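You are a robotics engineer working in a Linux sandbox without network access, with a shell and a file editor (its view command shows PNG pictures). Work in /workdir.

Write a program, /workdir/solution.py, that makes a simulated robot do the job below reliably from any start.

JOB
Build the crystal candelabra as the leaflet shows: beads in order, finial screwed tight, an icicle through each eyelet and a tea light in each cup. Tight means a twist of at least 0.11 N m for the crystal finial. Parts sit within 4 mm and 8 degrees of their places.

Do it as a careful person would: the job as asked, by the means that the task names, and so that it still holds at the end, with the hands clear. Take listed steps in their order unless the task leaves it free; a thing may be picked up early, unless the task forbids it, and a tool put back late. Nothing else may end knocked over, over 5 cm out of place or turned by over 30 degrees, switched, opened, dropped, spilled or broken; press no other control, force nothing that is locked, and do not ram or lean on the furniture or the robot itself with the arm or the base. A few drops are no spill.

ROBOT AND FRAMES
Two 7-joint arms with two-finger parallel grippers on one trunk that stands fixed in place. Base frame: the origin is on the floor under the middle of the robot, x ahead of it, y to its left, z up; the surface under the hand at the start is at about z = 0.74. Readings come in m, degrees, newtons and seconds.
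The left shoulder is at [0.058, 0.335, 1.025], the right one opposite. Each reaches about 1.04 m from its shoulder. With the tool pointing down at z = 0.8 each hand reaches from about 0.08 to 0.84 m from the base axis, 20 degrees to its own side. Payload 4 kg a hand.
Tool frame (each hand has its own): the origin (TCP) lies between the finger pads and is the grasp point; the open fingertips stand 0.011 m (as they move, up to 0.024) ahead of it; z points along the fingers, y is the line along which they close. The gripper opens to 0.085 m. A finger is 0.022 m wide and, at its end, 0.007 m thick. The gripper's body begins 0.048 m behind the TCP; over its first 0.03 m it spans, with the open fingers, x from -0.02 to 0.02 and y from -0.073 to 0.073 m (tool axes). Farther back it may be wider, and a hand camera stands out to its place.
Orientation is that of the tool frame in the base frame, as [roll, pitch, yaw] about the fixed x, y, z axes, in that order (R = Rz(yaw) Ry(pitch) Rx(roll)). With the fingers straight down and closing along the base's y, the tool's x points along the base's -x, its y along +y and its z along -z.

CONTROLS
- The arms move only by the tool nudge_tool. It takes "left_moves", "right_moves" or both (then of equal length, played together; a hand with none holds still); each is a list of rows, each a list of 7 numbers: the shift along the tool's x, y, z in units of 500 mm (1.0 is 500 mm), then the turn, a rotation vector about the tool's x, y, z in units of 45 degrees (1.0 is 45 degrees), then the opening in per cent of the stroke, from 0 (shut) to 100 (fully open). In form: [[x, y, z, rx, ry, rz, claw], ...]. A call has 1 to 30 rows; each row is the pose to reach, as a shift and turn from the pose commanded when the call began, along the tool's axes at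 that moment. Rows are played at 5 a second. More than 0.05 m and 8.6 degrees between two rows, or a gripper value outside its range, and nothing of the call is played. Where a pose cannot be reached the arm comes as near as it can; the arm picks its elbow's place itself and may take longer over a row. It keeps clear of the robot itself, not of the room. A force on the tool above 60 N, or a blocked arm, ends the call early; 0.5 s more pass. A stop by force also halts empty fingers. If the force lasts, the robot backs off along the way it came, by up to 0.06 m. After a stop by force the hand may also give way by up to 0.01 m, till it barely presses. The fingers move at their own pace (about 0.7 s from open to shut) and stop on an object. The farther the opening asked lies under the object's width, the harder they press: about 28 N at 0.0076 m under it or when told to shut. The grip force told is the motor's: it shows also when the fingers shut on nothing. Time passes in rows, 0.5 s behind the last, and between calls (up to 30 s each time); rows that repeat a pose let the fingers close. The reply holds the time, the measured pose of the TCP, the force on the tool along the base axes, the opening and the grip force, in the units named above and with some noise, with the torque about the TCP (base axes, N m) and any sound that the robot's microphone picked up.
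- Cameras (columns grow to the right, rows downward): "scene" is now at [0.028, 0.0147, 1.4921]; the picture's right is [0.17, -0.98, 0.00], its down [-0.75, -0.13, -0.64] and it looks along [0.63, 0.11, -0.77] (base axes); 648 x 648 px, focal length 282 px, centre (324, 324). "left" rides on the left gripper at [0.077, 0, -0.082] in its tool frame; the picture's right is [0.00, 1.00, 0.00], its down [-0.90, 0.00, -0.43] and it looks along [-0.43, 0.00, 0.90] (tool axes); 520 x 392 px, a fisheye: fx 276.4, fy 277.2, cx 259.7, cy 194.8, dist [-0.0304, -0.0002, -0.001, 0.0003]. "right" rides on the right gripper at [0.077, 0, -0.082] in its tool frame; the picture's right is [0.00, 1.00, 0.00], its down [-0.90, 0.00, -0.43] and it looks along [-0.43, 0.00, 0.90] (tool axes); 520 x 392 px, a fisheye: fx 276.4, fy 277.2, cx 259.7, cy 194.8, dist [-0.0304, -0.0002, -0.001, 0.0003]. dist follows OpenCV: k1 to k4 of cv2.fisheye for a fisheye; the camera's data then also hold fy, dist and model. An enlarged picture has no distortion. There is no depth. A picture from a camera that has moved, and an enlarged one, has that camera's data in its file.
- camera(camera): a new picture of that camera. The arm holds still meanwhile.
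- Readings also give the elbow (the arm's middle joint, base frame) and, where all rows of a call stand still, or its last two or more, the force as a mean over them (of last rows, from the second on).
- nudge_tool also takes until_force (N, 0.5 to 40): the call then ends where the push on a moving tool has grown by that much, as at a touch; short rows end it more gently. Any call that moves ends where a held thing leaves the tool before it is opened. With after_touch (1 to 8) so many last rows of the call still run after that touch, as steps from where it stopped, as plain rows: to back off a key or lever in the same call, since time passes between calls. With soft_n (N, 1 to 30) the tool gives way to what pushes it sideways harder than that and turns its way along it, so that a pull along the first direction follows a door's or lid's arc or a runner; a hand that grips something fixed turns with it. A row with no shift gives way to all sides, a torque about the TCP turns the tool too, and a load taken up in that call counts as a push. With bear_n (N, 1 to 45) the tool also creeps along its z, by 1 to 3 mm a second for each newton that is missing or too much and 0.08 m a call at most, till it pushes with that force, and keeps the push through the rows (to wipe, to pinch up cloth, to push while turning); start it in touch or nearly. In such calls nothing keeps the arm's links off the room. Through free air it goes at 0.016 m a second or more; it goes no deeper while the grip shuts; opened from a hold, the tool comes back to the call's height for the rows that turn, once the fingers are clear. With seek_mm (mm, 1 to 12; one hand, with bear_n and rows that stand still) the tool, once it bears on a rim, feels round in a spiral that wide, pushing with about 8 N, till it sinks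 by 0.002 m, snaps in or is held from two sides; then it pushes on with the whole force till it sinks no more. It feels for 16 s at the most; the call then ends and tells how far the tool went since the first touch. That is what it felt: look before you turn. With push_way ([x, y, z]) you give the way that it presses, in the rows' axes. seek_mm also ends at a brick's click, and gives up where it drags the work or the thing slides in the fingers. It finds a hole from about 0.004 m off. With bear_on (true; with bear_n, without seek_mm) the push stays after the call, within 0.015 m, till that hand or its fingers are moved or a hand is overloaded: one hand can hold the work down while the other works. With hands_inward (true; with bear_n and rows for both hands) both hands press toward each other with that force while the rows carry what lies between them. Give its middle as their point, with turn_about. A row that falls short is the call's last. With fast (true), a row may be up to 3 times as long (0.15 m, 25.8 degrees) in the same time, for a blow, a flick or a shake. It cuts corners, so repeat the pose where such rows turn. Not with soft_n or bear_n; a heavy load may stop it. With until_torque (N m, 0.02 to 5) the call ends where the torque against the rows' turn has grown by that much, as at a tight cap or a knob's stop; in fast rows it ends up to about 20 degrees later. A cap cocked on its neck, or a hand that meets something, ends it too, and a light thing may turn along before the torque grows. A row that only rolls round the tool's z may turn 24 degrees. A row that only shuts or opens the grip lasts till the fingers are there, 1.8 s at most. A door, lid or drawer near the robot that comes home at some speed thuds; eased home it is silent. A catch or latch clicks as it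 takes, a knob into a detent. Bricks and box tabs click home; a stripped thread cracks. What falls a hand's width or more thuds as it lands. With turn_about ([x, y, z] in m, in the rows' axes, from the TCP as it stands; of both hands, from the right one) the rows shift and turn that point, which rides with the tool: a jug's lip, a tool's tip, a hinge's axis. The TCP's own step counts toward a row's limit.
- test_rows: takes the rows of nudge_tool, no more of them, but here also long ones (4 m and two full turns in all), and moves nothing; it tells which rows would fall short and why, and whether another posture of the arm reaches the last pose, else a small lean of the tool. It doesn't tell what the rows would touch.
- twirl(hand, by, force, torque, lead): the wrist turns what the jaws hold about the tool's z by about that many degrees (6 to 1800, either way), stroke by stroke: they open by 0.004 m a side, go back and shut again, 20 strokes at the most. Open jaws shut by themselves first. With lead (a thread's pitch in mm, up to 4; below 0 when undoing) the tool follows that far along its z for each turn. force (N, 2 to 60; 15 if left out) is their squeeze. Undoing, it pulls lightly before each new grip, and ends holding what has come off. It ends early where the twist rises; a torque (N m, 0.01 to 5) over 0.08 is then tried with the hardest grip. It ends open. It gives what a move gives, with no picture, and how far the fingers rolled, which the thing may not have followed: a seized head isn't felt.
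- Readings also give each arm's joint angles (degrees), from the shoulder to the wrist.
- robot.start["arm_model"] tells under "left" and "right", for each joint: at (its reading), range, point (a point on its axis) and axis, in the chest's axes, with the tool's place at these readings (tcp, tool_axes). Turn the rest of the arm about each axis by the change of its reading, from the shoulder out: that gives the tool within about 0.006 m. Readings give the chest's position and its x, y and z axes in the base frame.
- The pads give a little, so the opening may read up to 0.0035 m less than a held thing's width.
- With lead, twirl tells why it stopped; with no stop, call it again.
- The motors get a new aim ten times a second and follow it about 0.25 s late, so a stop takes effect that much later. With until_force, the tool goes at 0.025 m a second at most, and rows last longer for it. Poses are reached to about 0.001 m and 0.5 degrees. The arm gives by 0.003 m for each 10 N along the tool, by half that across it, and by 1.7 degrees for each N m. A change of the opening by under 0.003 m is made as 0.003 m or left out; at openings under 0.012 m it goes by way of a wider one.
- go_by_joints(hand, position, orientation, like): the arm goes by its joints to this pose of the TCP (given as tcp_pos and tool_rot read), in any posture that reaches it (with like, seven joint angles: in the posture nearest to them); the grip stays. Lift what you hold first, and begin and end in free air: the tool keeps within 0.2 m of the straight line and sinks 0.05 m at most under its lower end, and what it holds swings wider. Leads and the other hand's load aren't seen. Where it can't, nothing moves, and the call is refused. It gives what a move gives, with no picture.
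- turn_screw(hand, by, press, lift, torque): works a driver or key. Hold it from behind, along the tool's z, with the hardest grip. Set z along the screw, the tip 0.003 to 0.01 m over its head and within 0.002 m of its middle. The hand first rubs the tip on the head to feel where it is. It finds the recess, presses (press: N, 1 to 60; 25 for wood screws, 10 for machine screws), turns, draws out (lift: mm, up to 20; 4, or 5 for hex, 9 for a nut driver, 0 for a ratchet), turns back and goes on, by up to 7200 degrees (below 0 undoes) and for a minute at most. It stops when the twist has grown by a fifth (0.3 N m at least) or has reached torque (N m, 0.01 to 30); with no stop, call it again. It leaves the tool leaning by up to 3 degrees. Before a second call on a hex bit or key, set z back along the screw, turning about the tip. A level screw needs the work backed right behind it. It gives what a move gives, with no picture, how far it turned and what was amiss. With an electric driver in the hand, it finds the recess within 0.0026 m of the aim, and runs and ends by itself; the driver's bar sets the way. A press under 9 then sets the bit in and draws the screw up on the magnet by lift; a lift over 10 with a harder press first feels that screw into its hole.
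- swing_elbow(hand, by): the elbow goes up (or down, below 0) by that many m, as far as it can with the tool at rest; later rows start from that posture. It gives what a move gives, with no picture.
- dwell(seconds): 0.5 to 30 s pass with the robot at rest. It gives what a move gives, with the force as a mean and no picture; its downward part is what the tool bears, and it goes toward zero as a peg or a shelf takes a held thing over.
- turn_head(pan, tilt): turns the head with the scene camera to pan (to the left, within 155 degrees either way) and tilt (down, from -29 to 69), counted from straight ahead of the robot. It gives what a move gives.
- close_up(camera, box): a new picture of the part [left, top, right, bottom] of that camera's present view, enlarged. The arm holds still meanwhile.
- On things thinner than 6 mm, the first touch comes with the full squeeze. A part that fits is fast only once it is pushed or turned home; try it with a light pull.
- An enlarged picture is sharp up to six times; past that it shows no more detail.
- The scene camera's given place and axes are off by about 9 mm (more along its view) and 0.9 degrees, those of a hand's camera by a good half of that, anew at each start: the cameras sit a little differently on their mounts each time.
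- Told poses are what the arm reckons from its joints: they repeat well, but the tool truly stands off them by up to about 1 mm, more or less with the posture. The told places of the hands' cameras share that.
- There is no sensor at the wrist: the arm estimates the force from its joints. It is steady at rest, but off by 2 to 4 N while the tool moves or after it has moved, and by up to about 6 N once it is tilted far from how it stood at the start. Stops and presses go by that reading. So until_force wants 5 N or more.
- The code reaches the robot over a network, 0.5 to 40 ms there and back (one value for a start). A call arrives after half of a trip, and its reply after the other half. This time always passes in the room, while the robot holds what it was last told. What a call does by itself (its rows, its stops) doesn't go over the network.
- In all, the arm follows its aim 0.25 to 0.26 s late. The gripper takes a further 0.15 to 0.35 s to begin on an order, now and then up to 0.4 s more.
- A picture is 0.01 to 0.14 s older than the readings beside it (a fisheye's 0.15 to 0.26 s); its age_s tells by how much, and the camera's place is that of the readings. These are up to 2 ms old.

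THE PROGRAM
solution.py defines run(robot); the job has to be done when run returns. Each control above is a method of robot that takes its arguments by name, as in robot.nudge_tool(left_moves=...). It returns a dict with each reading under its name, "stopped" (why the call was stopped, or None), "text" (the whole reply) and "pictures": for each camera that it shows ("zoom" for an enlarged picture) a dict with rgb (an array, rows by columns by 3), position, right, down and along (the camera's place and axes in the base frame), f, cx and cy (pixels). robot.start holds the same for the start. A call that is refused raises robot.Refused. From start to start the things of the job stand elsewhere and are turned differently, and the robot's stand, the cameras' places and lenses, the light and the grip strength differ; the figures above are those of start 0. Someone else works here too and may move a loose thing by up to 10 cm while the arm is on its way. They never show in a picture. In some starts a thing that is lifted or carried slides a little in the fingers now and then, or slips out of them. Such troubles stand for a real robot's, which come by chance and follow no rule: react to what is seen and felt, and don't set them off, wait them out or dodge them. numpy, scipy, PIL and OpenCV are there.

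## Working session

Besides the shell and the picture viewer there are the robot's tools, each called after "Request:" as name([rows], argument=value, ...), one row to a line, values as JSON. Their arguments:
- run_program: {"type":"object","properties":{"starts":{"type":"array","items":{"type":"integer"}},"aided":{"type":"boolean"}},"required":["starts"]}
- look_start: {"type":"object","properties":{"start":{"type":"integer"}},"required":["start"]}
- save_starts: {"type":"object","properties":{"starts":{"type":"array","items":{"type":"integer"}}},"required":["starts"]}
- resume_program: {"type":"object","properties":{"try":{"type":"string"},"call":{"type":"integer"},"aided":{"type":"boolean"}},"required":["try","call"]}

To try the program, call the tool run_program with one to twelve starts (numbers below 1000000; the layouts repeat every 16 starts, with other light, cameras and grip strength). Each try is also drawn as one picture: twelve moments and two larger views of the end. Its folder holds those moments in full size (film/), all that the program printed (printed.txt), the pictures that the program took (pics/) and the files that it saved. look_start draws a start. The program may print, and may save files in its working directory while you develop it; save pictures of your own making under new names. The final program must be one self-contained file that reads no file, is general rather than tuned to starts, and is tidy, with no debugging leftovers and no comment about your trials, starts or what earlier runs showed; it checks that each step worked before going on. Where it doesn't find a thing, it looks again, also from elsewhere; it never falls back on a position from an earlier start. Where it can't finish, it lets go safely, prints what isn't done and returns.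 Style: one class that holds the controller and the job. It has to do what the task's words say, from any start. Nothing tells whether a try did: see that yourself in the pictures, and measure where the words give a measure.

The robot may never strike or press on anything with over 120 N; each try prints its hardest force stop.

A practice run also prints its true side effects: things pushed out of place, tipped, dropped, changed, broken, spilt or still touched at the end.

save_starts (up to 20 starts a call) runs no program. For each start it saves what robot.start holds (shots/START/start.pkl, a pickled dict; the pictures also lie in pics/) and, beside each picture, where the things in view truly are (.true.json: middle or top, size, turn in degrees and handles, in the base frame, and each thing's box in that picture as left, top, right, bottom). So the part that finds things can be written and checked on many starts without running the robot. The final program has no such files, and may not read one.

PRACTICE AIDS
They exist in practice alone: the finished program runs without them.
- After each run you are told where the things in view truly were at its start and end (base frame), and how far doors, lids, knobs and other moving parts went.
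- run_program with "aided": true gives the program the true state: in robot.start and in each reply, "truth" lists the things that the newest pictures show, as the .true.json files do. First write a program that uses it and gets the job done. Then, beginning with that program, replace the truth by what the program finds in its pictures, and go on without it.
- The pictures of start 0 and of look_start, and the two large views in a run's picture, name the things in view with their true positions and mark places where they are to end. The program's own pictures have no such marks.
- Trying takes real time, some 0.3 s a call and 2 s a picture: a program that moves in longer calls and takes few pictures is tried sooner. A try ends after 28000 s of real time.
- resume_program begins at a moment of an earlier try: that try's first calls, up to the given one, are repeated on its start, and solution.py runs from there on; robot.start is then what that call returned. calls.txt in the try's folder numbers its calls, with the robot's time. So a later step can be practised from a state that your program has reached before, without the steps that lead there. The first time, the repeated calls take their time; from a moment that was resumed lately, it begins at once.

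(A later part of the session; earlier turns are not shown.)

Request:
run_program(starts=[106,107,108,109,110,111])

```text
start 106: the program ran to its end; ended at 1284 s after 891 calls; force stops 0; side effects: none; picture: runs/033_start106/film.png
truly, at the start (base frame, m): candelabra base middle [0.545, 0.186, 0.84], turned -76.0 degrees; silver stem foot middle [0.696, 0.089, 0.761], turned -55.0 degrees; teal crystal bead middle [0.609, -0.125, 0.762], turned 108.0 degrees; rhinestone spacer middle [0.676, 0.212, 0.753], turned 176.0 degrees; clear crystal ball middle [0.705, -0.106, 0.767], turned 107.0 degrees; rhinestone spacer middle [0.463, 0.155, 0.753], turned 102.0 degrees; candelabra crown middle [0.505, 0.522, 0.757], turned -128.0 degrees; teal crystal bead middle [0.683, -0.22, 0.754], turned 131.0 degrees; crystal peg cup middle [0.465, -0.214, 0.765], turned -166.0 degrees; gold tea light middle [0.312, 0.338, 0.765], turned -6.0 degrees; teal icicle middle [0.491, 0.289, 0.787], turned -76.0 degrees; crystal peg cup middle [0.391, 0.156, 0.765], turned -96.0 degrees; gold tea light middle [0.435, 0.243, 0.767], turned -81.0 degrees; teal icicle middle [0.532, 0.299, 0.787], turned -76.0 degrees; crystal peg cup middle [0.431, -0.028, 0.765], turned 43.0 degrees; gold tea light middle [0.279, 0.458, 0.764], turned -45.0 degrees
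truly, at the end (base frame, m): candelabra base middle [0.545, 0.186, 0.84], turned -76.0 degrees; silver stem foot middle [0.545, 0.186, 0.774], turned -16.0 degrees; teal crystal bead middle [0.545, 0.185, 0.905], turned -137.0 degrees; rhinestone spacer middle [0.545, 0.186, 0.82], turned 161.0 degrees; clear crystal ball middle [0.546, 0.186, 0.844], turned 167.0 degrees; rhinestone spacer middle [0.546, 0.185, 0.868], turned 143.0 degrees; candelabra crown middle [0.545, 0.185, 0.882], turned -167.0 degrees; teal crystal bead middle [0.545, 0.186, 0.801], turned -140.0 degrees; crystal peg cup middle [0.563, 0.109, 0.893], turned 165.0 degrees; gold tea light middle [0.47, 0.168, 0.92], turned 29.0 degrees; teal icicle middle [0.612, 0.144, 0.865], turned -92.0 degrees; crystal peg cup middle [0.621, 0.204, 0.893], turned -85.0 degrees; gold tea light middle [0.563, 0.109, 0.92], turned 154.0 degrees; teal icicle middle [0.504, 0.118, 0.865], turned -88.0 degrees; crystal peg cup middle [0.47, 0.167, 0.893], turned 26.0 degrees; gold tea light middle [0.621, 0.204, 0.92], turned 42.0 degrees
The candelabra is built.

start 107: the program ran to its end; ended at 1920 s after 1634 calls; force stops 0; side effects: none; picture: runs/033_start107/film.png
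truly, at the start (base frame, m): candelabra base middle [0.465, 0.04, 0.84], turned -93.0 degrees; silver stem foot middle [0.564, 0.001, 0.761], turned 89.0 degrees; teal crystal bead middle [0.424, -0.129, 0.762], turned 170.0 degrees; rhinestone spacer middle [0.617, 0.058, 0.749], turned -17.0 degrees; clear crystal ball middle [0.552, -0.212, 0.767], turned -156.0 degrees; rhinestone spacer middle [0.468, -0.266, 0.753], turned -80.0 degrees; candelabra crown middle [0.512, 0.293, 0.757], turned -93.0 degrees; teal crystal bead middle [0.295, 0.009, 0.762], turned -18.0 degrees; crystal peg cup middle [0.316, -0.331, 0.759], turned 14.0 degrees; gold tea light middle [0.298, 0.139, 0.767], turned 1.0 degrees; teal icicle middle [0.443, 0.154, 0.787], turned -93.0 degrees; crystal peg cup middle [0.359, 0.081, 0.765], turned 167.0 degrees; gold tea light middle [0.348, 0.248, 0.767], turned -11.0 degrees; teal icicle middle [0.485, 0.152, 0.787], turned -93.0 degrees; crystal peg cup middle [0.316, -0.14, 0.762], turned -83.0 degrees; gold tea light middle [0.283, 0.271, 0.764], turned -169.0 degrees
truly, at the end (base frame, m): candelabra base middle [0.465, 0.039, 0.84], turned -93.0 degrees; silver stem foot middle [0.465, 0.039, 0.774], turned 97.0 degrees; teal crystal bead middle [0.465, 0.039, 0.905], turned -168.0 degrees; rhinestone spacer middle [0.464, 0.04, 0.82], turned 154.0 degrees; clear crystal ball middle [0.464, 0.039, 0.844], turned -54.0 degrees; rhinestone spacer middle [0.465, 0.04, 0.868], turned -53.0 degrees; candelabra crown middle [0.465, 0.039, 0.882], turned 176.0 degrees; teal crystal bead middle [0.464, 0.04, 0.801], turned 2.0 degrees; crystal peg cup middle [0.46, -0.039, 0.893], turned -106.0 degrees; gold tea light middle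 [0.478, 0.105, 0.766], turned 73.0 degrees; teal icicle middle [0.517, -0.02, 0.865], turned -105.0 degrees; crystal peg cup middle [0.543, 0.034, 0.893], turned -166.0 degrees; gold tea light middle [0.544, 0.035, 0.92], turned 66.0 degrees; teal icicle middle [0.406, -0.013, 0.865], turned -118.0 degrees; crystal peg cup middle [0.47, 0.117, 0.893], turned -157.0 degrees; gold tea light middle [0.47, 0.117, 0.92], turned -108.0 degrees
Looking again: the spacer slipped out
Looking again: the ball is not where it was
Looking again: the ball slipped out
Looking again: the light slipped out
Looking again: the light cannot be reached
Looking again: the light cannot be reached
Looking again: the light cannot be reached
Looking again: the light cannot be reached
Not done: light

start 108: the program ran to its end; ended at 1430 s after 1101 calls; force stops 0; side effects: none; picture: runs/033_start108/film.png
truly, at the start (base frame, m): candelabra base middle [0.6, -0.011, 0.84], turned -99.0 degrees; silver stem foot middle [0.726, -0.045, 0.761], turned 58.0 degrees; teal crystal bead middle [0.576, -0.107, 0.762], turned -13.0 degrees; rhinestone spacer middle [0.718, -0.108, 0.753], turned -94.0 degrees; clear crystal ball middle [0.68, -0.303, 0.767], turned -129.0 degrees; rhinestone spacer middle [0.596, -0.213, 0.753], turned -136.0 degrees; candelabra crown middle [0.723, 0.3, 0.757], turned 88.0 degrees; teal crystal bead middle [0.412, -0.225, 0.762], turned 166.0 degrees; crystal peg cup middle [0.475, -0.016, 0.765], turned 147.0 degrees; gold tea light middle [0.616, 0.169, 0.767], turned -89.0 degrees; teal icicle middle [0.59, 0.105, 0.787], turned -99.0 degrees; crystal peg cup middle [0.398, -0.105, 0.757], turned -6.0 degrees; gold tea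 light middle [0.452, 0.278, 0.765], turned -142.0 degrees; teal icicle middle [0.631, 0.098, 0.787], turned -99.0 degrees; crystal peg cup middle [0.588, -0.401, 0.757], turned -11.0 degrees; gold tea light middle [0.473, 0.194, 0.767], turned -176.0 degrees
truly, at the end (base frame, m): candelabra base middle [0.599, -0.011, 0.84], turned -98.0 degrees; silver stem foot middle [0.599, -0.011, 0.774], turned 89.0 degrees; teal crystal bead middle [0.599, -0.011, 0.801], turned -21.0 degrees; rhinestone spacer middle [0.599, -0.011, 0.868], turned -97.0 degrees; clear crystal ball middle [0.598, -0.011, 0.844], turned -101.0 degrees; rhinestone spacer middle [0.599, -0.01, 0.82], turned -127.0 degrees; candelabra crown middle [0.599, -0.011, 0.882], turned 82.0 degrees; teal crystal bead middle [0.599, -0.011, 0.905], turned 81.0 degrees; crystal peg cup middle [0.611, 0.066, 0.893], turned -173.0 degrees; gold tea light middle [0.522, 0.001, 0.92], turned -110.0 degrees; teal icicle middle [0.537, -0.057, 0.865], turned -150.0 degrees; crystal peg cup middle [0.676, -0.021, 0.893], turned 99.0 degrees; gold tea light middle [0.588, -0.088, 0.92], turned -54.0 degrees; teal icicle middle [0.553, 0.052, 0.865], turned -62.0 degrees; crystal peg cup middle [0.522, 0.001, 0.893], turned 30.0 degrees; gold tea light middle [0.677, -0.021, 0.92], turned 120.0 degrees
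Looking again: the spacer is not where it was
Looking again: the light slipped out
The candelabra is built.

start 109: the program ran to its end; ended at 1461 s after 1105 calls; force stops 0; side effects: none; picture: runs/033_start109/film.png
truly, at the start (base frame, m): candelabra base middle [0.628, -0.047, 0.84], turned -103.0 degrees; silver stem foot middle [0.718, -0.251, 0.761], turned -58.0 degrees; teal crystal bead middle [0.503, 0.006, 0.762], turned 2.0 degrees; rhinestone spacer middle [0.705, -0.161, 0.753], turned -153.0 degrees; clear crystal ball middle [0.68, -0.398, 0.767], turned 13.0 degrees; rhinestone spacer middle [0.605, -0.415, 0.753], turned 29.0 degrees; candelabra crown middle [0.72, 0.3, 0.757], turned 106.0 degrees; teal crystal bead middle [0.586, -0.304, 0.762], turned -103.0 degrees; crystal peg cup middle [0.417, -0.174, 0.765], turned -76.0 degrees; gold tea light middle [0.548, 0.375, 0.764], turned -89.0 degrees; teal icicle middle [0.625, 0.069, 0.787], turned -103.0 degrees; crystal peg cup middle [0.519, -0.277, 0.765], turned -121.0 degrees; gold tea light middle [0.552, 0.278, 0.767], turned 83.0 degrees; teal icicle middle [0.666, 0.06, 0.787], turned -103.0 degrees; crystal peg cup middle [0.47, -0.052, 0.765], turned -126.0 degrees; gold tea light middle [0.55, 0.156, 0.767], turned -103.0 degrees
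truly, at the end (base frame, m): candelabra base middle [0.629, -0.048, 0.84], turned -106.0 degrees; silver stem foot middle [0.63, -0.048, 0.774], turned -64.0 degrees; teal crystal bead middle [0.63, -0.047, 0.801], turned 14.0 degrees; rhinestone spacer middle [0.63, -0.048, 0.868], turned -142.0 degrees; clear crystal ball middle [0.63, -0.048, 0.844], turned 23.0 degrees; rhinestone spacer middle [0.63, -0.048, 0.82], turned 66.0 degrees; candelabra crown middle [0.629, -0.048, 0.882], turned 164.0 degrees; teal crystal bead middle [0.63, -0.047, 0.905], turned -83.0 degrees; crystal peg cup middle [0.607, -0.122, 0.893], turned -63.0 degrees; gold tea light middle [0.606, -0.122, 0.92], turned 173.0 degrees; teal icicle middle [0.698, -0.011, 0.865], turned -59.0 degrees; crystal peg cup middle [0.554, -0.025, 0.893], turned -98.0 degrees; gold tea light middle [0.555, -0.025, 0.92], turned 60.0 degrees; teal icicle middle [0.592, 0.021, 0.865], turned -93.0 degrees; crystal peg cup middle [0.651, 0.028, 0.893], turned -29.0 degrees; gold tea light middle [0.704, -0.069, 0.92], turned -141.0 degrees
Looking again: the ball is not where it was
Looking again: the light slipped out
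The candelabra is built.

start 110: the program ran to its end; ended at 1362 s after 1009 calls; force stops 0; side effects: none; picture: runs/033_start110/film.png
truly, at the start (base frame, m): candelabra base middle [0.523, 0.026, 0.84], turned -97.0 degrees; silver stem foot middle [0.632, 0.036, 0.761], turned -15.0 degrees; teal crystal bead middle [0.539, -0.073, 0.762], turned -81.0 degrees; rhinestone spacer middle [0.653, -0.113, 0.75], turned -91.0 degrees; clear crystal ball middle [0.679, -0.269, 0.759], turned -122.0 degrees; rhinestone spacer middle [0.545, -0.365, 0.751], turned 97.0 degrees; candelabra crown middle [0.566, 0.343, 0.757], turned 85.0 degrees; teal crystal bead middle [0.337, -0.215, 0.762], turned -35.0 degrees; crystal peg cup middle [0.359, 0.079, 0.765], turned -97.0 degrees; gold tea light middle [0.407, 0.366, 0.767], turned -114.0 degrees; teal icicle middle [0.51, 0.142, 0.787], turned -97.0 degrees; crystal peg cup middle [0.452, -0.093, 0.765], turned 161.0 degrees; gold tea light middle [0.348, 0.164, 0.765], turned 125.0 degrees; teal icicle middle [0.551, 0.136, 0.787], turned -97.0 degrees; crystal peg cup middle [0.492, -0.231, 0.765], turned -136.0 degrees; gold tea light middle [0.453, 0.495, 0.759], turned -105.0 degrees
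truly, at the end (base frame, m): candelabra base middle [0.523, 0.026, 0.84], turned -97.0 degrees; silver stem foot middle [0.522, 0.026, 0.774], turned -5.0 degrees; teal crystal bead middle [0.524, 0.026, 0.801], turned -102.0 degrees; rhinestone spacer middle [0.523, 0.026, 0.82], turned 23.0 degrees; clear crystal ball middle [0.523, 0.026, 0.844], turned -98.0 degrees; rhinestone spacer middle [0.523, 0.026, 0.868], turned 169.0 degrees; candelabra crown middle [0.523, 0.026, 0.882], turned 82.0 degrees; teal crystal bead middle [0.522, 0.026, 0.905], turned 75.0 degrees; crystal peg cup middle [0.6, 0.015, 0.893], turned -84.0 degrees; gold tea light middle [0.445, 0.038, 0.92], turned -144.0 degrees; teal icicle middle [0.461, -0.022, 0.865], turned -144.0 degrees; crystal peg cup middle [0.512, -0.051, 0.893], turned 174.0 degrees; gold tea light middle [0.512, -0.05, 0.92], turned -161.0 degrees; teal icicle middle [0.569, -0.036, 0.865], turned -81.0 degrees; crystal peg cup middle [0.445, 0.037, 0.893], turned -113.0 degrees; gold tea light middle [0.533, 0.104, 0.92], turned -143.0 degrees
Looking again: the bead is not where it was
The candelabra is built.

start 111: the program ran to its end; ended at 1465 s after 1038 calls; force stops 0; side effects: none; picture: runs/033_start111/film.png
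truly, at the start (base frame, m): candelabra base middle [0.575, -0.054, 0.84], turned -98.0 degrees; silver stem foot middle [0.677, -0.129, 0.761], turned -49.0 degrees; teal crystal bead middle [0.367, -0.269, 0.762], turned -106.0 degrees; rhinestone spacer middle [0.721, -0.055, 0.751], turned -4.0 degrees; clear crystal ball middle [0.66, -0.379, 0.767], turned 126.0 degrees; rhinestone spacer middle [0.366, -0.346, 0.753], turned -148.0 degrees; candelabra crown middle [0.683, 0.176, 0.757], turned -96.0 degrees; teal crystal bead middle [0.647, -0.444, 0.762], turned 132.0 degrees; crystal peg cup middle [0.453, -0.454, 0.754], turned -64.0 degrees; gold tea light middle [0.418, 0.189, 0.765], turned 22.0 degrees; teal icicle middle [0.563, 0.062, 0.787], turned -98.0 degrees; crystal peg cup middle [0.376, -0.383, 0.765], turned 18.0 degrees; gold tea light middle [0.523, 0.165, 0.767], turned -6.0 degrees; teal icicle middle [0.605, 0.056, 0.787], turned -98.0 degrees; crystal peg cup middle [0.502, -0.313, 0.765], turned -79.0 degrees; gold tea light middle [0.519, 0.275, 0.767], turned -52.0 degrees
truly, at the end (base frame, m): candelabra base middle [0.575, -0.054, 0.84], turned -98.0 degrees; silver stem foot middle [0.575, -0.054, 0.774], turned -32.0 degrees; teal crystal bead middle [0.574, -0.054, 0.905], turned 16.0 degrees; rhinestone spacer middle [0.574, -0.054, 0.868], turned -55.0 degrees; clear crystal ball middle [0.574, -0.054, 0.844], turned 152.0 degrees; rhinestone spacer middle [0.574, -0.055, 0.82], turned -132.0 degrees; candelabra crown middle [0.575, -0.054, 0.882], turned -100.0 degrees; teal crystal bead middle [0.575, -0.055, 0.801], turned 176.0 degrees; crystal peg cup middle [0.562, -0.131, 0.893], turned 125.0 degrees; gold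 tea light middle [0.561, -0.13, 0.92], turned 108.0 degrees; teal icicle middle [0.639, -0.009, 0.865], turned -51.0 degrees; crystal peg cup middle [0.498, -0.041, 0.893], turned 103.0 degrees; gold tea light middle [0.589, 0.023, 0.92], turned -17.0 degrees; teal icicle middle [0.511, -0.1, 0.865], turned -120.0 degrees; crystal peg cup middle [0.652, -0.068, 0.893], turned -54.0 degrees; gold tea light middle [0.498, -0.04, 0.92], turned -73.0 degrees
Looking again: the icicle is not seen in the fingers
The candelabra is built.
```

View /workdir/runs/033_start107/film.png

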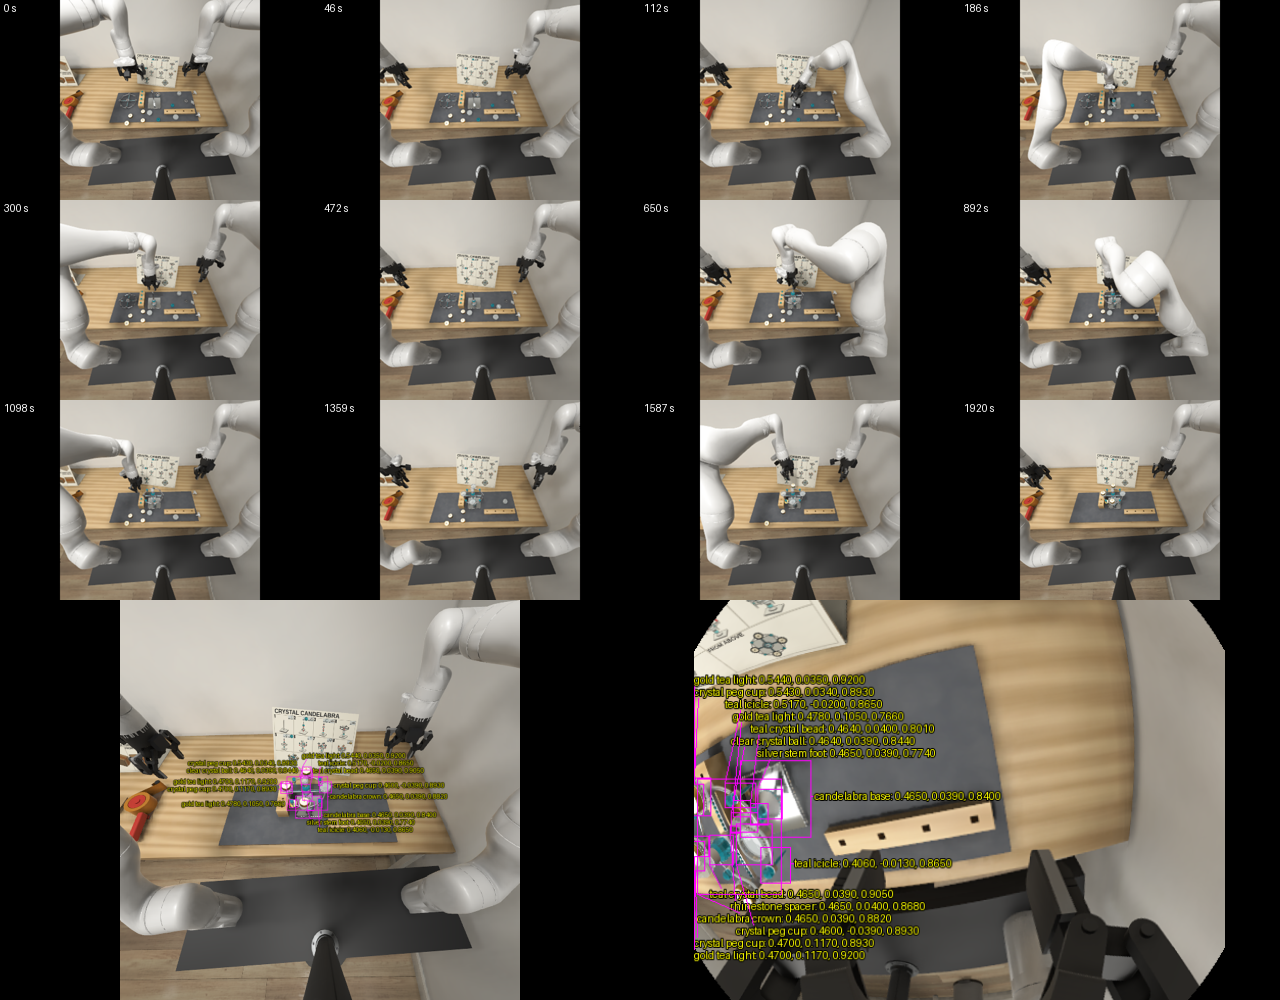

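```bash
cd /workdir; cat src/b_shapes.py; cat dev/strip.py; ls runs/033_start107 runs/033_start107/pics | head -20; ls runs/033_start107/pics | wc -l
```

```text
# ------------------------------------------------------------------------ shapes
# A piece has edge samples (point, tangent, normals of the two faces, sharpness) and
# a solid that hides what is behind it.  Edges of sharpness 0 show only as an outline,
# those of sharpness 2 also through the thing's own glass.

def lathe(profile, at=(0, 0), step=1.5):
    """A body of revolution; its profile (radius, height, sharp) runs up the outside."""
    profile = np.array(profile, float)
    rz = profile[:, :2]
    sides = np.roll(rz, -1, 0) - rz
    normals = unit(sides[:, ::-1] * [1, -1])

    def spun(pair, phi):
        return np.c_[pair[0] * np.cos(phi), pair[0] * np.sin(phi), np.full(len(phi), pair[1])]

    edges = []
    for i, (radius, _, sharp) in enumerate(profile):
        if radius > 0.8:
            phi = np.linspace(0, 2 * np.pi, max(8, int(2 * np.pi * radius / step)), endpoint=False)
            edges.append(np.c_[spun(rz[i], phi), spun((1, 0), phi + np.pi / 2), spun(normals[i - 1], phi),
                               spun(normals[i], phi), np.full(len(phi), sharp)])
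        if normals[i, 0] > 0.05 and radius < 40:
            phi, half = np.linspace(0, 2 * np.pi, 40, endpoint=False), np.pi / 40
            count = max(1, round(np.linalg.norm(sides[i]) / step))
            for share in (np.arange(count) + 0.5) / count:
                edges.append(np.c_[spun(rz[i] + share * sides[i], phi), spun(unit(sides[i]), phi),
                                   spun(normals[i], phi - half), spun(normals[i], phi + half), 0 * phi])
    edges = np.vstack(edges)
    edges[:, :3] = (edges[:, :3] + [*at, 0]) * MM
    radius, low, high = rz[:, 0].max(), rz[:, 1].min(), rz[:, 1].max()
    section = np.zeros((int((high - low) * 4) + 3, int(radius * 6) + 3), np.uint8)
    cv2.fillPoly(section, [np.round((rz - [0, low]) * 4 + [0, 1]).astype(np.int32)], 1)
    solid = SimpleNamespace(origin=np.array([*at, low]) * MM, section=cv2.erode(section, np.ones((3, 3))) > 0,
                            low=np.array([-radius, -radius, 0]) * MM,
                            high=np.array([radius, radius, high - low]) * MM)
    return edges, solid


def block(x, y, z, sharp=1, step=1.5, hollow=False):
    """A box between the given limits, or with hollow the mouth of a square hole."""
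    limits = np.array([x, y, z], float)
    edges = []
    for along in range(3):
        a, b = (along + 1) % 3, (along + 2) % 3
        count = max(2, round(np.ptp(limits[along]) / step))
        for i, j in product((0, 1), repeat=2):
            if hollow and (along == 2 or (i if a == 2 else j) == 0):
                continue
            rows = np.zeros((count, 13))
            rows[:, along] = limits[along, 0] + np.ptp(limits[along]) * (np.arange(count) + 0.5) / count
            rows[:, [a, b, 3 + along, 6 + a, 9 + b, 12]] = limits[a, i], limits[b, j], 1, 2 * i - 1, 2 * j - 1, sharp
            edges.append(rows)
    edges = np.vstack(edges)
    edges[:, :3] *= MM
    low, high = limits[:, 0] + 0.3, limits[:, 1] - 0.3
    return edges, None if hollow else SimpleNamespace(origin=np.zeros(3), section=None, low=low * MM, high=high * MM)


def square(half, z, **options):
    return block((-half, half), (-half, half), z, **options)


def around(radius, first):
    return [radius * about_z(first + 90 * i)[:2, 0] for i in range(4)]


def mirrored(lower, height):
    return lower + [(radius, height - z, sharp) for radius, z, sharp in lower[::-1]]


SPIKE = 48 * MM
SOCKETS, EYELETS = around(77.5, 0), around(77.5, 45)
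PROFILES = {
    "foot": [(6.2, 0, 1), (25, 0, 1), (25, 8, 1), (11, 26, 1), (7.2, 26, 1), (6.2, 25, 1)],
    "spacer": mirrored([(6.2, 1, 1), (7.2, 0, 1), (13, 0, 1), (14, 1, 1)], 10),
    "bead": mirrored([(6.2, 0.8, 1), (7, 0, 0), (9.5, 0, 0), (14.5, 4.5, 0), (16.5, 10.6, 0)], 28),
    "ball": mirrored([(6.2, 0, 1), (11.5, 0, 0), (18.5, 5.7, 0), (21.7, 14.4, 0)], 38),
    "finial": [(0, 12, 0), (3.2, 12, 0), (3.2, 1, 1), (4.2, 0, 1), (11, 0, 1), (11, 14, 2), (8.7, 14, 0),
               (13.5, 21, 0), (13.6, 31.5, 0), (0.9, 51.5, 1), (0, 51.5, 0)],
    "icicle": [(0, 0, 0), (0.65, 0, 0), (1.27, 10, 0), (3.3, 48, 0), (6.4, 48, 0), (7.2, 49, 0), (7.2, 59, 0),
               (4, 63, 0), (0, 63, 0)],
    "cup": [(0, 0, 0), (3.7, 0, 0), (5, 2, 0), (5, 13, 0), (9, 13, 1), (9, 19, 2), (22.5, 22, 0), (22.5, 25, 2),
            (22.5, 35, 2), (21, 35, 0), (20, 34, 1), (20, 25, 0), (0, 25, 0)],
    "light": [(0, 0, 0), (18.2, 0, 1), (18.9, 0.8, 0), (18.9, 17.8, 1), (17.2, 18, 1), (2, 18, 0), (2, 21, 0),
              (4, 26, 0), (2.5, 33, 0), (0.4, 39, 0), (0, 39, 0)],
    "socket": [(5.3, 0, 0), (9.7, 0, 1), (9.7, 15, 1), (6.6, 15, 1), (5.3, 13.7, 1)],
    "eyelet": [(4.2, 0, 0), (8.2, 0, 1), (8.2, 8, 1), (5.3, 8, 1), (4.2, 6.9, 1)],
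    "hoop": [(77.5 + 3.2 * np.sin(a), 4 - 3.2 * np.cos(a), 0) for a in np.arange(12) * np.pi / 6],
    "stud": [(0, 169, 0), (2.75, 169, 0), (2.9, 181.5, 0), (1.8, 183, 1), (0, 183, 0)],
}
BLOCKS = {"mat": ((-160, 160), (-380, 380), (-8, 0)), "leaflet": ((0, 6), (-210, 210), (0, 310)),
          "icicle rack": ((-84, 84), (-25, 25), (0, 56)), "cup rack": ((-22, 22), (-135, 135), (0, 20))}


def pieces_of(kind):
    if kind in BLOCKS:
        return [block(*BLOCKS[kind], step=4)]
    if kind == "base":
        return [square(58, (0, 12.5), step=3), square(4, (12.5, 166)),
                lathe(PROFILES["stud"], step=0.7)]
    if kind == "crown":
        return ([square(13, (0, 18)), square(5.3, (17, 18), hollow=True), square(4.3, (16, 17), hollow=True),
                 block((-68, 68), (-4.5, 4.5), (0, 8), step=3), block((-4.5, 4.5), (-68, 68), (0, 8), step=3),
                 lathe(PROFILES["hoop"], step=3)]
                + [lathe(PROFILES["socket"], at) for at in SOCKETS]
                + [lathe(PROFILES["eyelet"], at) for at in EYELETS])
    return [lathe(PROFILES[kind])]


def box_surface(low, high, step):
    axes = [np.linspace(a, b, int((b - a) / step) + 2) for a, b in zip(low, high)]
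    points = np.stack(np.meshgrid(*axes), axis=-1).reshape(-1, 3)
    return points[((points == low) | (points == high)).any(1)]


@lru_cache(None)
def shape(kind):
    pieces = pieces_of(kind)
    edges, solids = np.vstack([edges for edges, _ in pieces]), [solid for _, solid in pieces if solid]
    faces = [box_surface(solid.low, solid.high, max(5 * MM, (solid.high - solid.low).max() / 36))
             for solid in solids if solid.section is None]
    points = np.vstack([edges[:, :3], *faces])
    centre = (points.min(0) + points.max(0)) / 2
    cloud = points[np.unique(np.round(points / (3 * MM)), axis=0, return_index=True)[1]]
    return SimpleNamespace(edges=edges, solids=solids, cloud=cloud, centre=centre,
                           radius=np.linalg.norm(points - centre, axis=1).max(), height=points[:, 2].max(),
                           width=np.hypot(points[:, 0], points[:, 1]).max())


def thing(kind, T):
    return SimpleNamespace(kind=kind, T=T)


def middle(item):
    return apply(item.T, shape(item.kind).centre)


def without(things, item):
    return [other for other in things if other is not item]


def among(item, things):
    return any(other is item for other in things)


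def cloud_of(things):
    return np.vstack([np.zeros((1, 3)), *(apply(item.T, shape(item.kind).cloud) for item in things)])


def tilt_of(item):
    return angle(item.T[:3, 2], UP)


def hangs(item):
    return item.kind == "icicle" and tilt_of(item) < 30


def stood_up(item):
    """A nearly upright thing set quite upright about its middle."""
    return thing(item.kind, turned(item.T, swing(item.T[:3, 2], UP), middle(item)))


def fingertip(width):
    """How far the fingertips stand ahead of the TCP at this opening."""
    return 24.3 * MM - 57 * MM + np.sqrt((57 * MM) ** 2 - (width / 2 - 5.5 * MM) ** 2)


@lru_cache(None)
def hand_boxes(width):
    """The hand as boxes (low and high corner) in the tool frame; the first two are the pads."""
    w, tip = width / 2 / MM, fingertip(width) / MM
    finger = [((-11, w, tip - 38), (11, w + 7, tip)),
              ((-8, w, tip - 42), (8, w + 14, tip - 6)),
              ((-16, w, tip - 56), (16, w + 32, tip - 39)),
              ((-20, min(w, 20), -94), (20, max(w + 32, 58), tip - 50)),
              ((-20, 0, -94), (20, 74, tip - 78))]
    boxes = []
    for (x0, y0, z0), (x1, y1, z1) in finger:
        boxes += [((x0, y0, z0), (x1, y1, z1)), ((x0, -y1, z0), (x1, -y0, z1))]
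    boxes += [((-20, -44, -102), (20, 44, -48)), ((-38, -38, -330), (38, 38, -100)),
              ((-58, -19, -123), (-30, 19, -83)), ((63, -15, -117), (100, 15, -80)),
              ((30, -8, -130), (70, 8, -102)), ((30, -54, -172), (82, 54, -138))]
    return np.array(boxes, float) * MM

# montage of a self-contained run's close looks: python dev/strip.py run t0 t1 [size]
import sys,json,cv2,numpy as np,os
run,t0,t1=sys.argv[1],float(sys.argv[2]),float(sys.argv[3]); S=int(sys.argv[4]) if len(sys.argv)>4 else 128
C=[l.split() for l in open(f'runs/{run}/calls.txt')]; ims=[]
P=iter(sorted((f[:-5] for f in os.listdir(f'runs/{run}/pics') if f.endswith('json') and f[:3]!='000'),key=lambda f:int(f.split('_')[0])))
for i,c in enumerate(C):
    if c[3] in('close_up','camera'): name=next(P)
    if c[3]=='close_up' and t0<float(c[1])<t1 and C[i-1][3]!='close_up' and C[i+1][3]!='close_up':
        f=f'runs/{run}/pics/{name}'; p=json.load(open(f+'.json')); im=cv2.resize(cv2.imread(f+'.png'),(S,S),interpolation=cv2.INTER_AREA)
        cv2.putText(im,name[:-5]+' '+c[1][:-2]+'s',(2,12),0,.42,(0,255,255),1); ims.append(im)
n=1280//S; ims+=[0*ims[0]]*(-len(ims)%n)
cv2.imwrite('/tmp/strip.jpg',np.vstack([np.hstack(ims[i:i+n]) for i in range(0,len(ims),n)]))
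runs/033_start107:
calls.txt
film
film.png
pics
printed.txt
solution.py

runs/033_start107/pics:
000_left.json
000_left.png
000_right.json
000_right.png
000_scene.json
000_scene.png
001_scene.json
001_scene.png
005_left.json
005_left.png
006_zoom.json
1856
```

```bash
cd /workdir; cat dev/dry.py; sed -n 60,106p src/a_geometry.py; cat dev/devbot.py; (timeout 500 python dev/drymap.py 11 light@20 > /tmp/m1.txt &  timeout 500 python dev/drymap.py 11 icicle@86 > /tmp/m2.txt; wait); cat /tmp/m1.txt /tmp/m2.txt
```

```text
# kinematic dry run of the planner on saved worlds
import sys,os; sys.path.insert(0,'/workdir/dev')
from devbot import *
import ik
def nofit(item,*a,**k): return SimpleNamespace(kind=item.kind,T=item.T.copy(),score=1,count=999)
core.fit=core.find_axis=core.find_lean=core.find_tip=nofit; core.tealness=lambda *a:1
class Refused(Exception): pass
class Dry(Candelabra):
    def __init__(s,n):
        st=pickle.load(open(f'/workdir/shots/{n%16}/start.pkl','rb'))
        super().__init__(SimpleNamespace(start=st,Refused=Refused)); vars(s).update(pickle.load(open(f'/workdir/dev/world{n}.pkl','rb'))); s.built=dict(enumerate(s.built)) if isinstance(s.built,list) else s.built; s.rows=0; s.calls=0; s.looks=0; s.grasp=None
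    mingap=1; fixes=0; j6=99
    def call(s,name,**k):
        s.calls+=1
        if name=='nudge_tool':
            h='left' if 'left_moves' in k else 'right'; T0=s.tool(h); j=s.state[h+'_joint angles'][6]; s.rows+=len(k[h+'_moves'])+2.5; prev=np.eye(4)
            for r in k[h+'_moves']:
                P=pose(np.array(r[:3])*.5,turn(np.radians(np.array(r[3:6])*45))); d=inverse(prev)@P; prev=P
                assert np.linalg.norm(d[:3,3])<.05 and np.degrees(np.linalg.norm(turn_vector(d[:3,:3])))<(24 if np.linalg.norm(d[:3,3])<1e-6 and d[2,2]>.99999 else 8.6),'row too long'
                T=T0@P; a=posture(h,T); j+=wrap(a.joints[6]-j)
            s.state[h+'_tcp_pos']=T[:3,3]; s.state[h+'_tool_rot']=Rotation.from_matrix(T[:3,:3]).as_euler('xyz',degrees=True)
            s.setq(h,ik.sim(h,np.array(s.state[h+'_joint angles'],float),k[h+'_moves'],sub=2)); w=r[6]/100*STROKE
            s.state[h+'_grip_width']=w+SQUEEZE if s.grasp and h==s.grasp[0] and abs(w+SQUEEZE-girth(s.grasp[1]))<1e-4 else w
            s.state[h+"_gripper_force"]=20
        if name=='go_by_joints': s.setq(k['hand'],k['like']); s.fixes+=1
        if name=='swing_elbow':
            h=k['hand']; core.ELBOW_TO_LEFT=np.radians(-8); q=np.array(posture(h,s.tool(h)).joints); core.ELBOW_TO_LEFT=np.radians(8); s.fixes+=100
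            if s.wall_gap(ik.fk(h,q)[2])>s.wall_gap(s.state[h+'_elbow']): s.setq(h,q)
            elif s.wall_gap(posture(h,s.tool(h)).elbow)<s.wall_gap(s.state[h+'_elbow']): s.setq(h,posture(h,s.tool(h)).joints)
        return dict(stopped='x' if name=='twirl' else None,text='')
    def setq(s,h,q):
        G=s.tool(h); q=np.array(q,float)
        for _ in range(4):
            T,J,e=ik.fk(h,q); q+=np.degrees(np.linalg.pinv(J,1e-3)@np.r_[G[:3,3]-T[:3,3],turn_vector(G[:3,:3]@T[:3,:3].T)])
        s.state[h+'_joint angles']=list(q); s.state[h+'_elbow']=e
        s.j6=min(s.j6,q[5])
        if s.mat is not None: s.mingap=min(s.mingap,s.wall_gap(e))
    def stroke(s,hand,T,deg): s.move(hand,T); s.roll(hand,deg,PRESS); s.screwed+=deg; return s.screwed>2200
    def find_candelabra(s,*a): pass
    def recover(s):
        it=s.loose[-1]
        if it.kind=='foot' and tilt_of(it)<60: it.T=pose([*middle(it)[:2],MAT_TOP])
    def pull_out(s,it):
        s.grasp=None; s.still_held=lambda:True; r=super().pull_out(it); del s.still_held; s.out+=['PULL']*r; return r
    def look(s,*a): s.looks+=1; return SimpleNamespace(hands=[(s.tool(h),s.width(h)) for h in SIDE])
    def take(s,item,goals,entry,plan):
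        s.grasp=(plan.hand,item.kind); t0=tilt_of(item); p=super().take(item,goals,entry,plan)
        lean=lambda T:angle(T[:3,2],-UP)
        s.out.append(f"{'' if entry else '>'}{item.kind}{'' if t0<5 else f'@{t0:.0f}'}:"+('NONE' if p is None else f"{p.hand[0]}{p.grip.pitch}"+(f'({lean(p.pick):.0f},{lean(p.place):.0f})' if p.grip.pitch or t0>5 else '')+(f'd{p.drop*1e3:.0f}' if p.drop else '')+f' {p.cost:.1f}'+(f' {p.pick[:2,3].round(2)}>{p.place[:2,3].round(2)}' if os.environ.get('I') else '')))
        return p
if __name__=='__main__':
  core.print=lambda *a:None
  for n in map(int,sys.argv[1:]):
    c=Dry(n); c.out=[]; t=time.time()
    try:
        c.park('right'); c.park('left')
        for st in STEPS:
            c.build(st)
            if st.number==FINIAL: c.screw_tight()
    except Trouble as e: c.out.append('TROUBLE '+str(e))
    print(n,f'cpu {time.time()-t:.0f} robot {c.rows/5:.0f}s calls {c.calls} gap {c.mingap:.3f} fixes {c.fixes} j{c.j6:.0f} n{len(c.out)}',' | '.join(c.out),flush=True)

def pose(position=(0, 0, 0), R=np.eye(3)):
    T = np.eye(4)
    T[:3, :3], T[:3, 3] = R, position
    return T


def inverse(T):
    return np.linalg.inv(T)


def apply(T, points):
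    return np.asarray(points) @ T[:3, :3].T + T[:3, 3]


def shifted(T, by):
    return pose(T[:3, 3] + by, T[:3, :3])


def turned(T, R, centre):
    return pose(centre + R @ (T[:3, 3] - centre), R @ T[:3, :3])


def heading(T):
    return np.degrees(np.arctan2(T[1, 0], T[0, 0]))


def squared(T, like):
    """A pose of a four-sided thing, turned by quarters about its axis to be nearest to another."""
    return T @ pose(R=about_z(90 * round(heading(inverse(T) @ like) / 90)))


def wrap(degrees, period=360):
    return (degrees + period / 2) % period - period / 2


def either_way(limit, step):
    return sorted(np.arange(-limit, limit + step / 2, step), key=abs)


def cross_box(origins, directions, low, high):
    """Where rays enter and leave a box."""
    directions = np.where(np.abs(directions) < 1e-9, 1e-9, directions)
    a, b = (low - origins) / directions, (high - origins) / directions
    near, far = np.minimum(a, b).T, np.maximum(a, b).T
    return np.maximum(np.maximum(near[0], near[1]), near[2]), np.minimum(np.minimum(far[0], far[1]), far[2])

import pickle,time,numpy as np,cv2,traceback
import core
from core import *
np.set_printoptions(suppress=True,precision=4,linewidth=200)
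def slim(v):
    d=dict(vars(v)); d['blurred']={}; d['rgb']=cv2.imencode('.png',v.rgb)[1]; return d
def fat(d):
    d=dict(d); d['rgb']=cv2.imdecode(d['rgb'],cv2.IMREAD_COLOR); d['blurred']={}; d.setdefault('held',[]); return SimpleNamespace(**d)
class Dev(Candelabra):
    def __init__(s,robot):
        super().__init__(robot); s.n=0; s.trace=[]; s.logf=open('log.txt','w'); s.t0=time.time()
    def log(s,*a):
        print(f'[{s.n} {s.state["time_s"]:.0f}s]',*a,file=s.logf,flush=True)
    def call(s,name,**k):
        s.n+=1
        r=super().call(name,**k)
        s.trace.append((s.n,name,k,{a:b for a,b in r.items() if a not in('pictures','text')}))
        if r.get('stopped'): s.log('STOP',name,r['stopped'])
        return r
    def dump(s): pickle.dump(s.trace,open('trace.pkl','wb'))
 0.14 1    #    #    1    1    1    1    1    1    
 0.10 1    #    #    X    2P   2P   1    1    1    
 0.06 1    #    #    X'   #'   2'   1    1    1    
 0.02 1    #    #    #'   #'   #'   2P   1    1    
-0.02 1    #    #    X'   #'   2P'  2P   1    1    
-0.06 1    1    1    2P   2P   2P   #    #    #    
-0.10 1    1    1    1    1    1    #    #    #    
 0.14 1    #    X    2P   3P   2    2    3P   3P   
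 0.10 2P   #    #    X    X    1    2P   3P   X    
 0.06 2    #    #    X'   2'   1'   1    1    3P   
 0.02 2P   #    X    X'   #'   X'   X    1    3P   
-0.02 2    #    #    2'   X'   X'   1    3P   X    
-0.06 2    #    #    X    X    4P   3P   #    #    
-0.10 3    2    4    #    2    2    2P   #    #    
```

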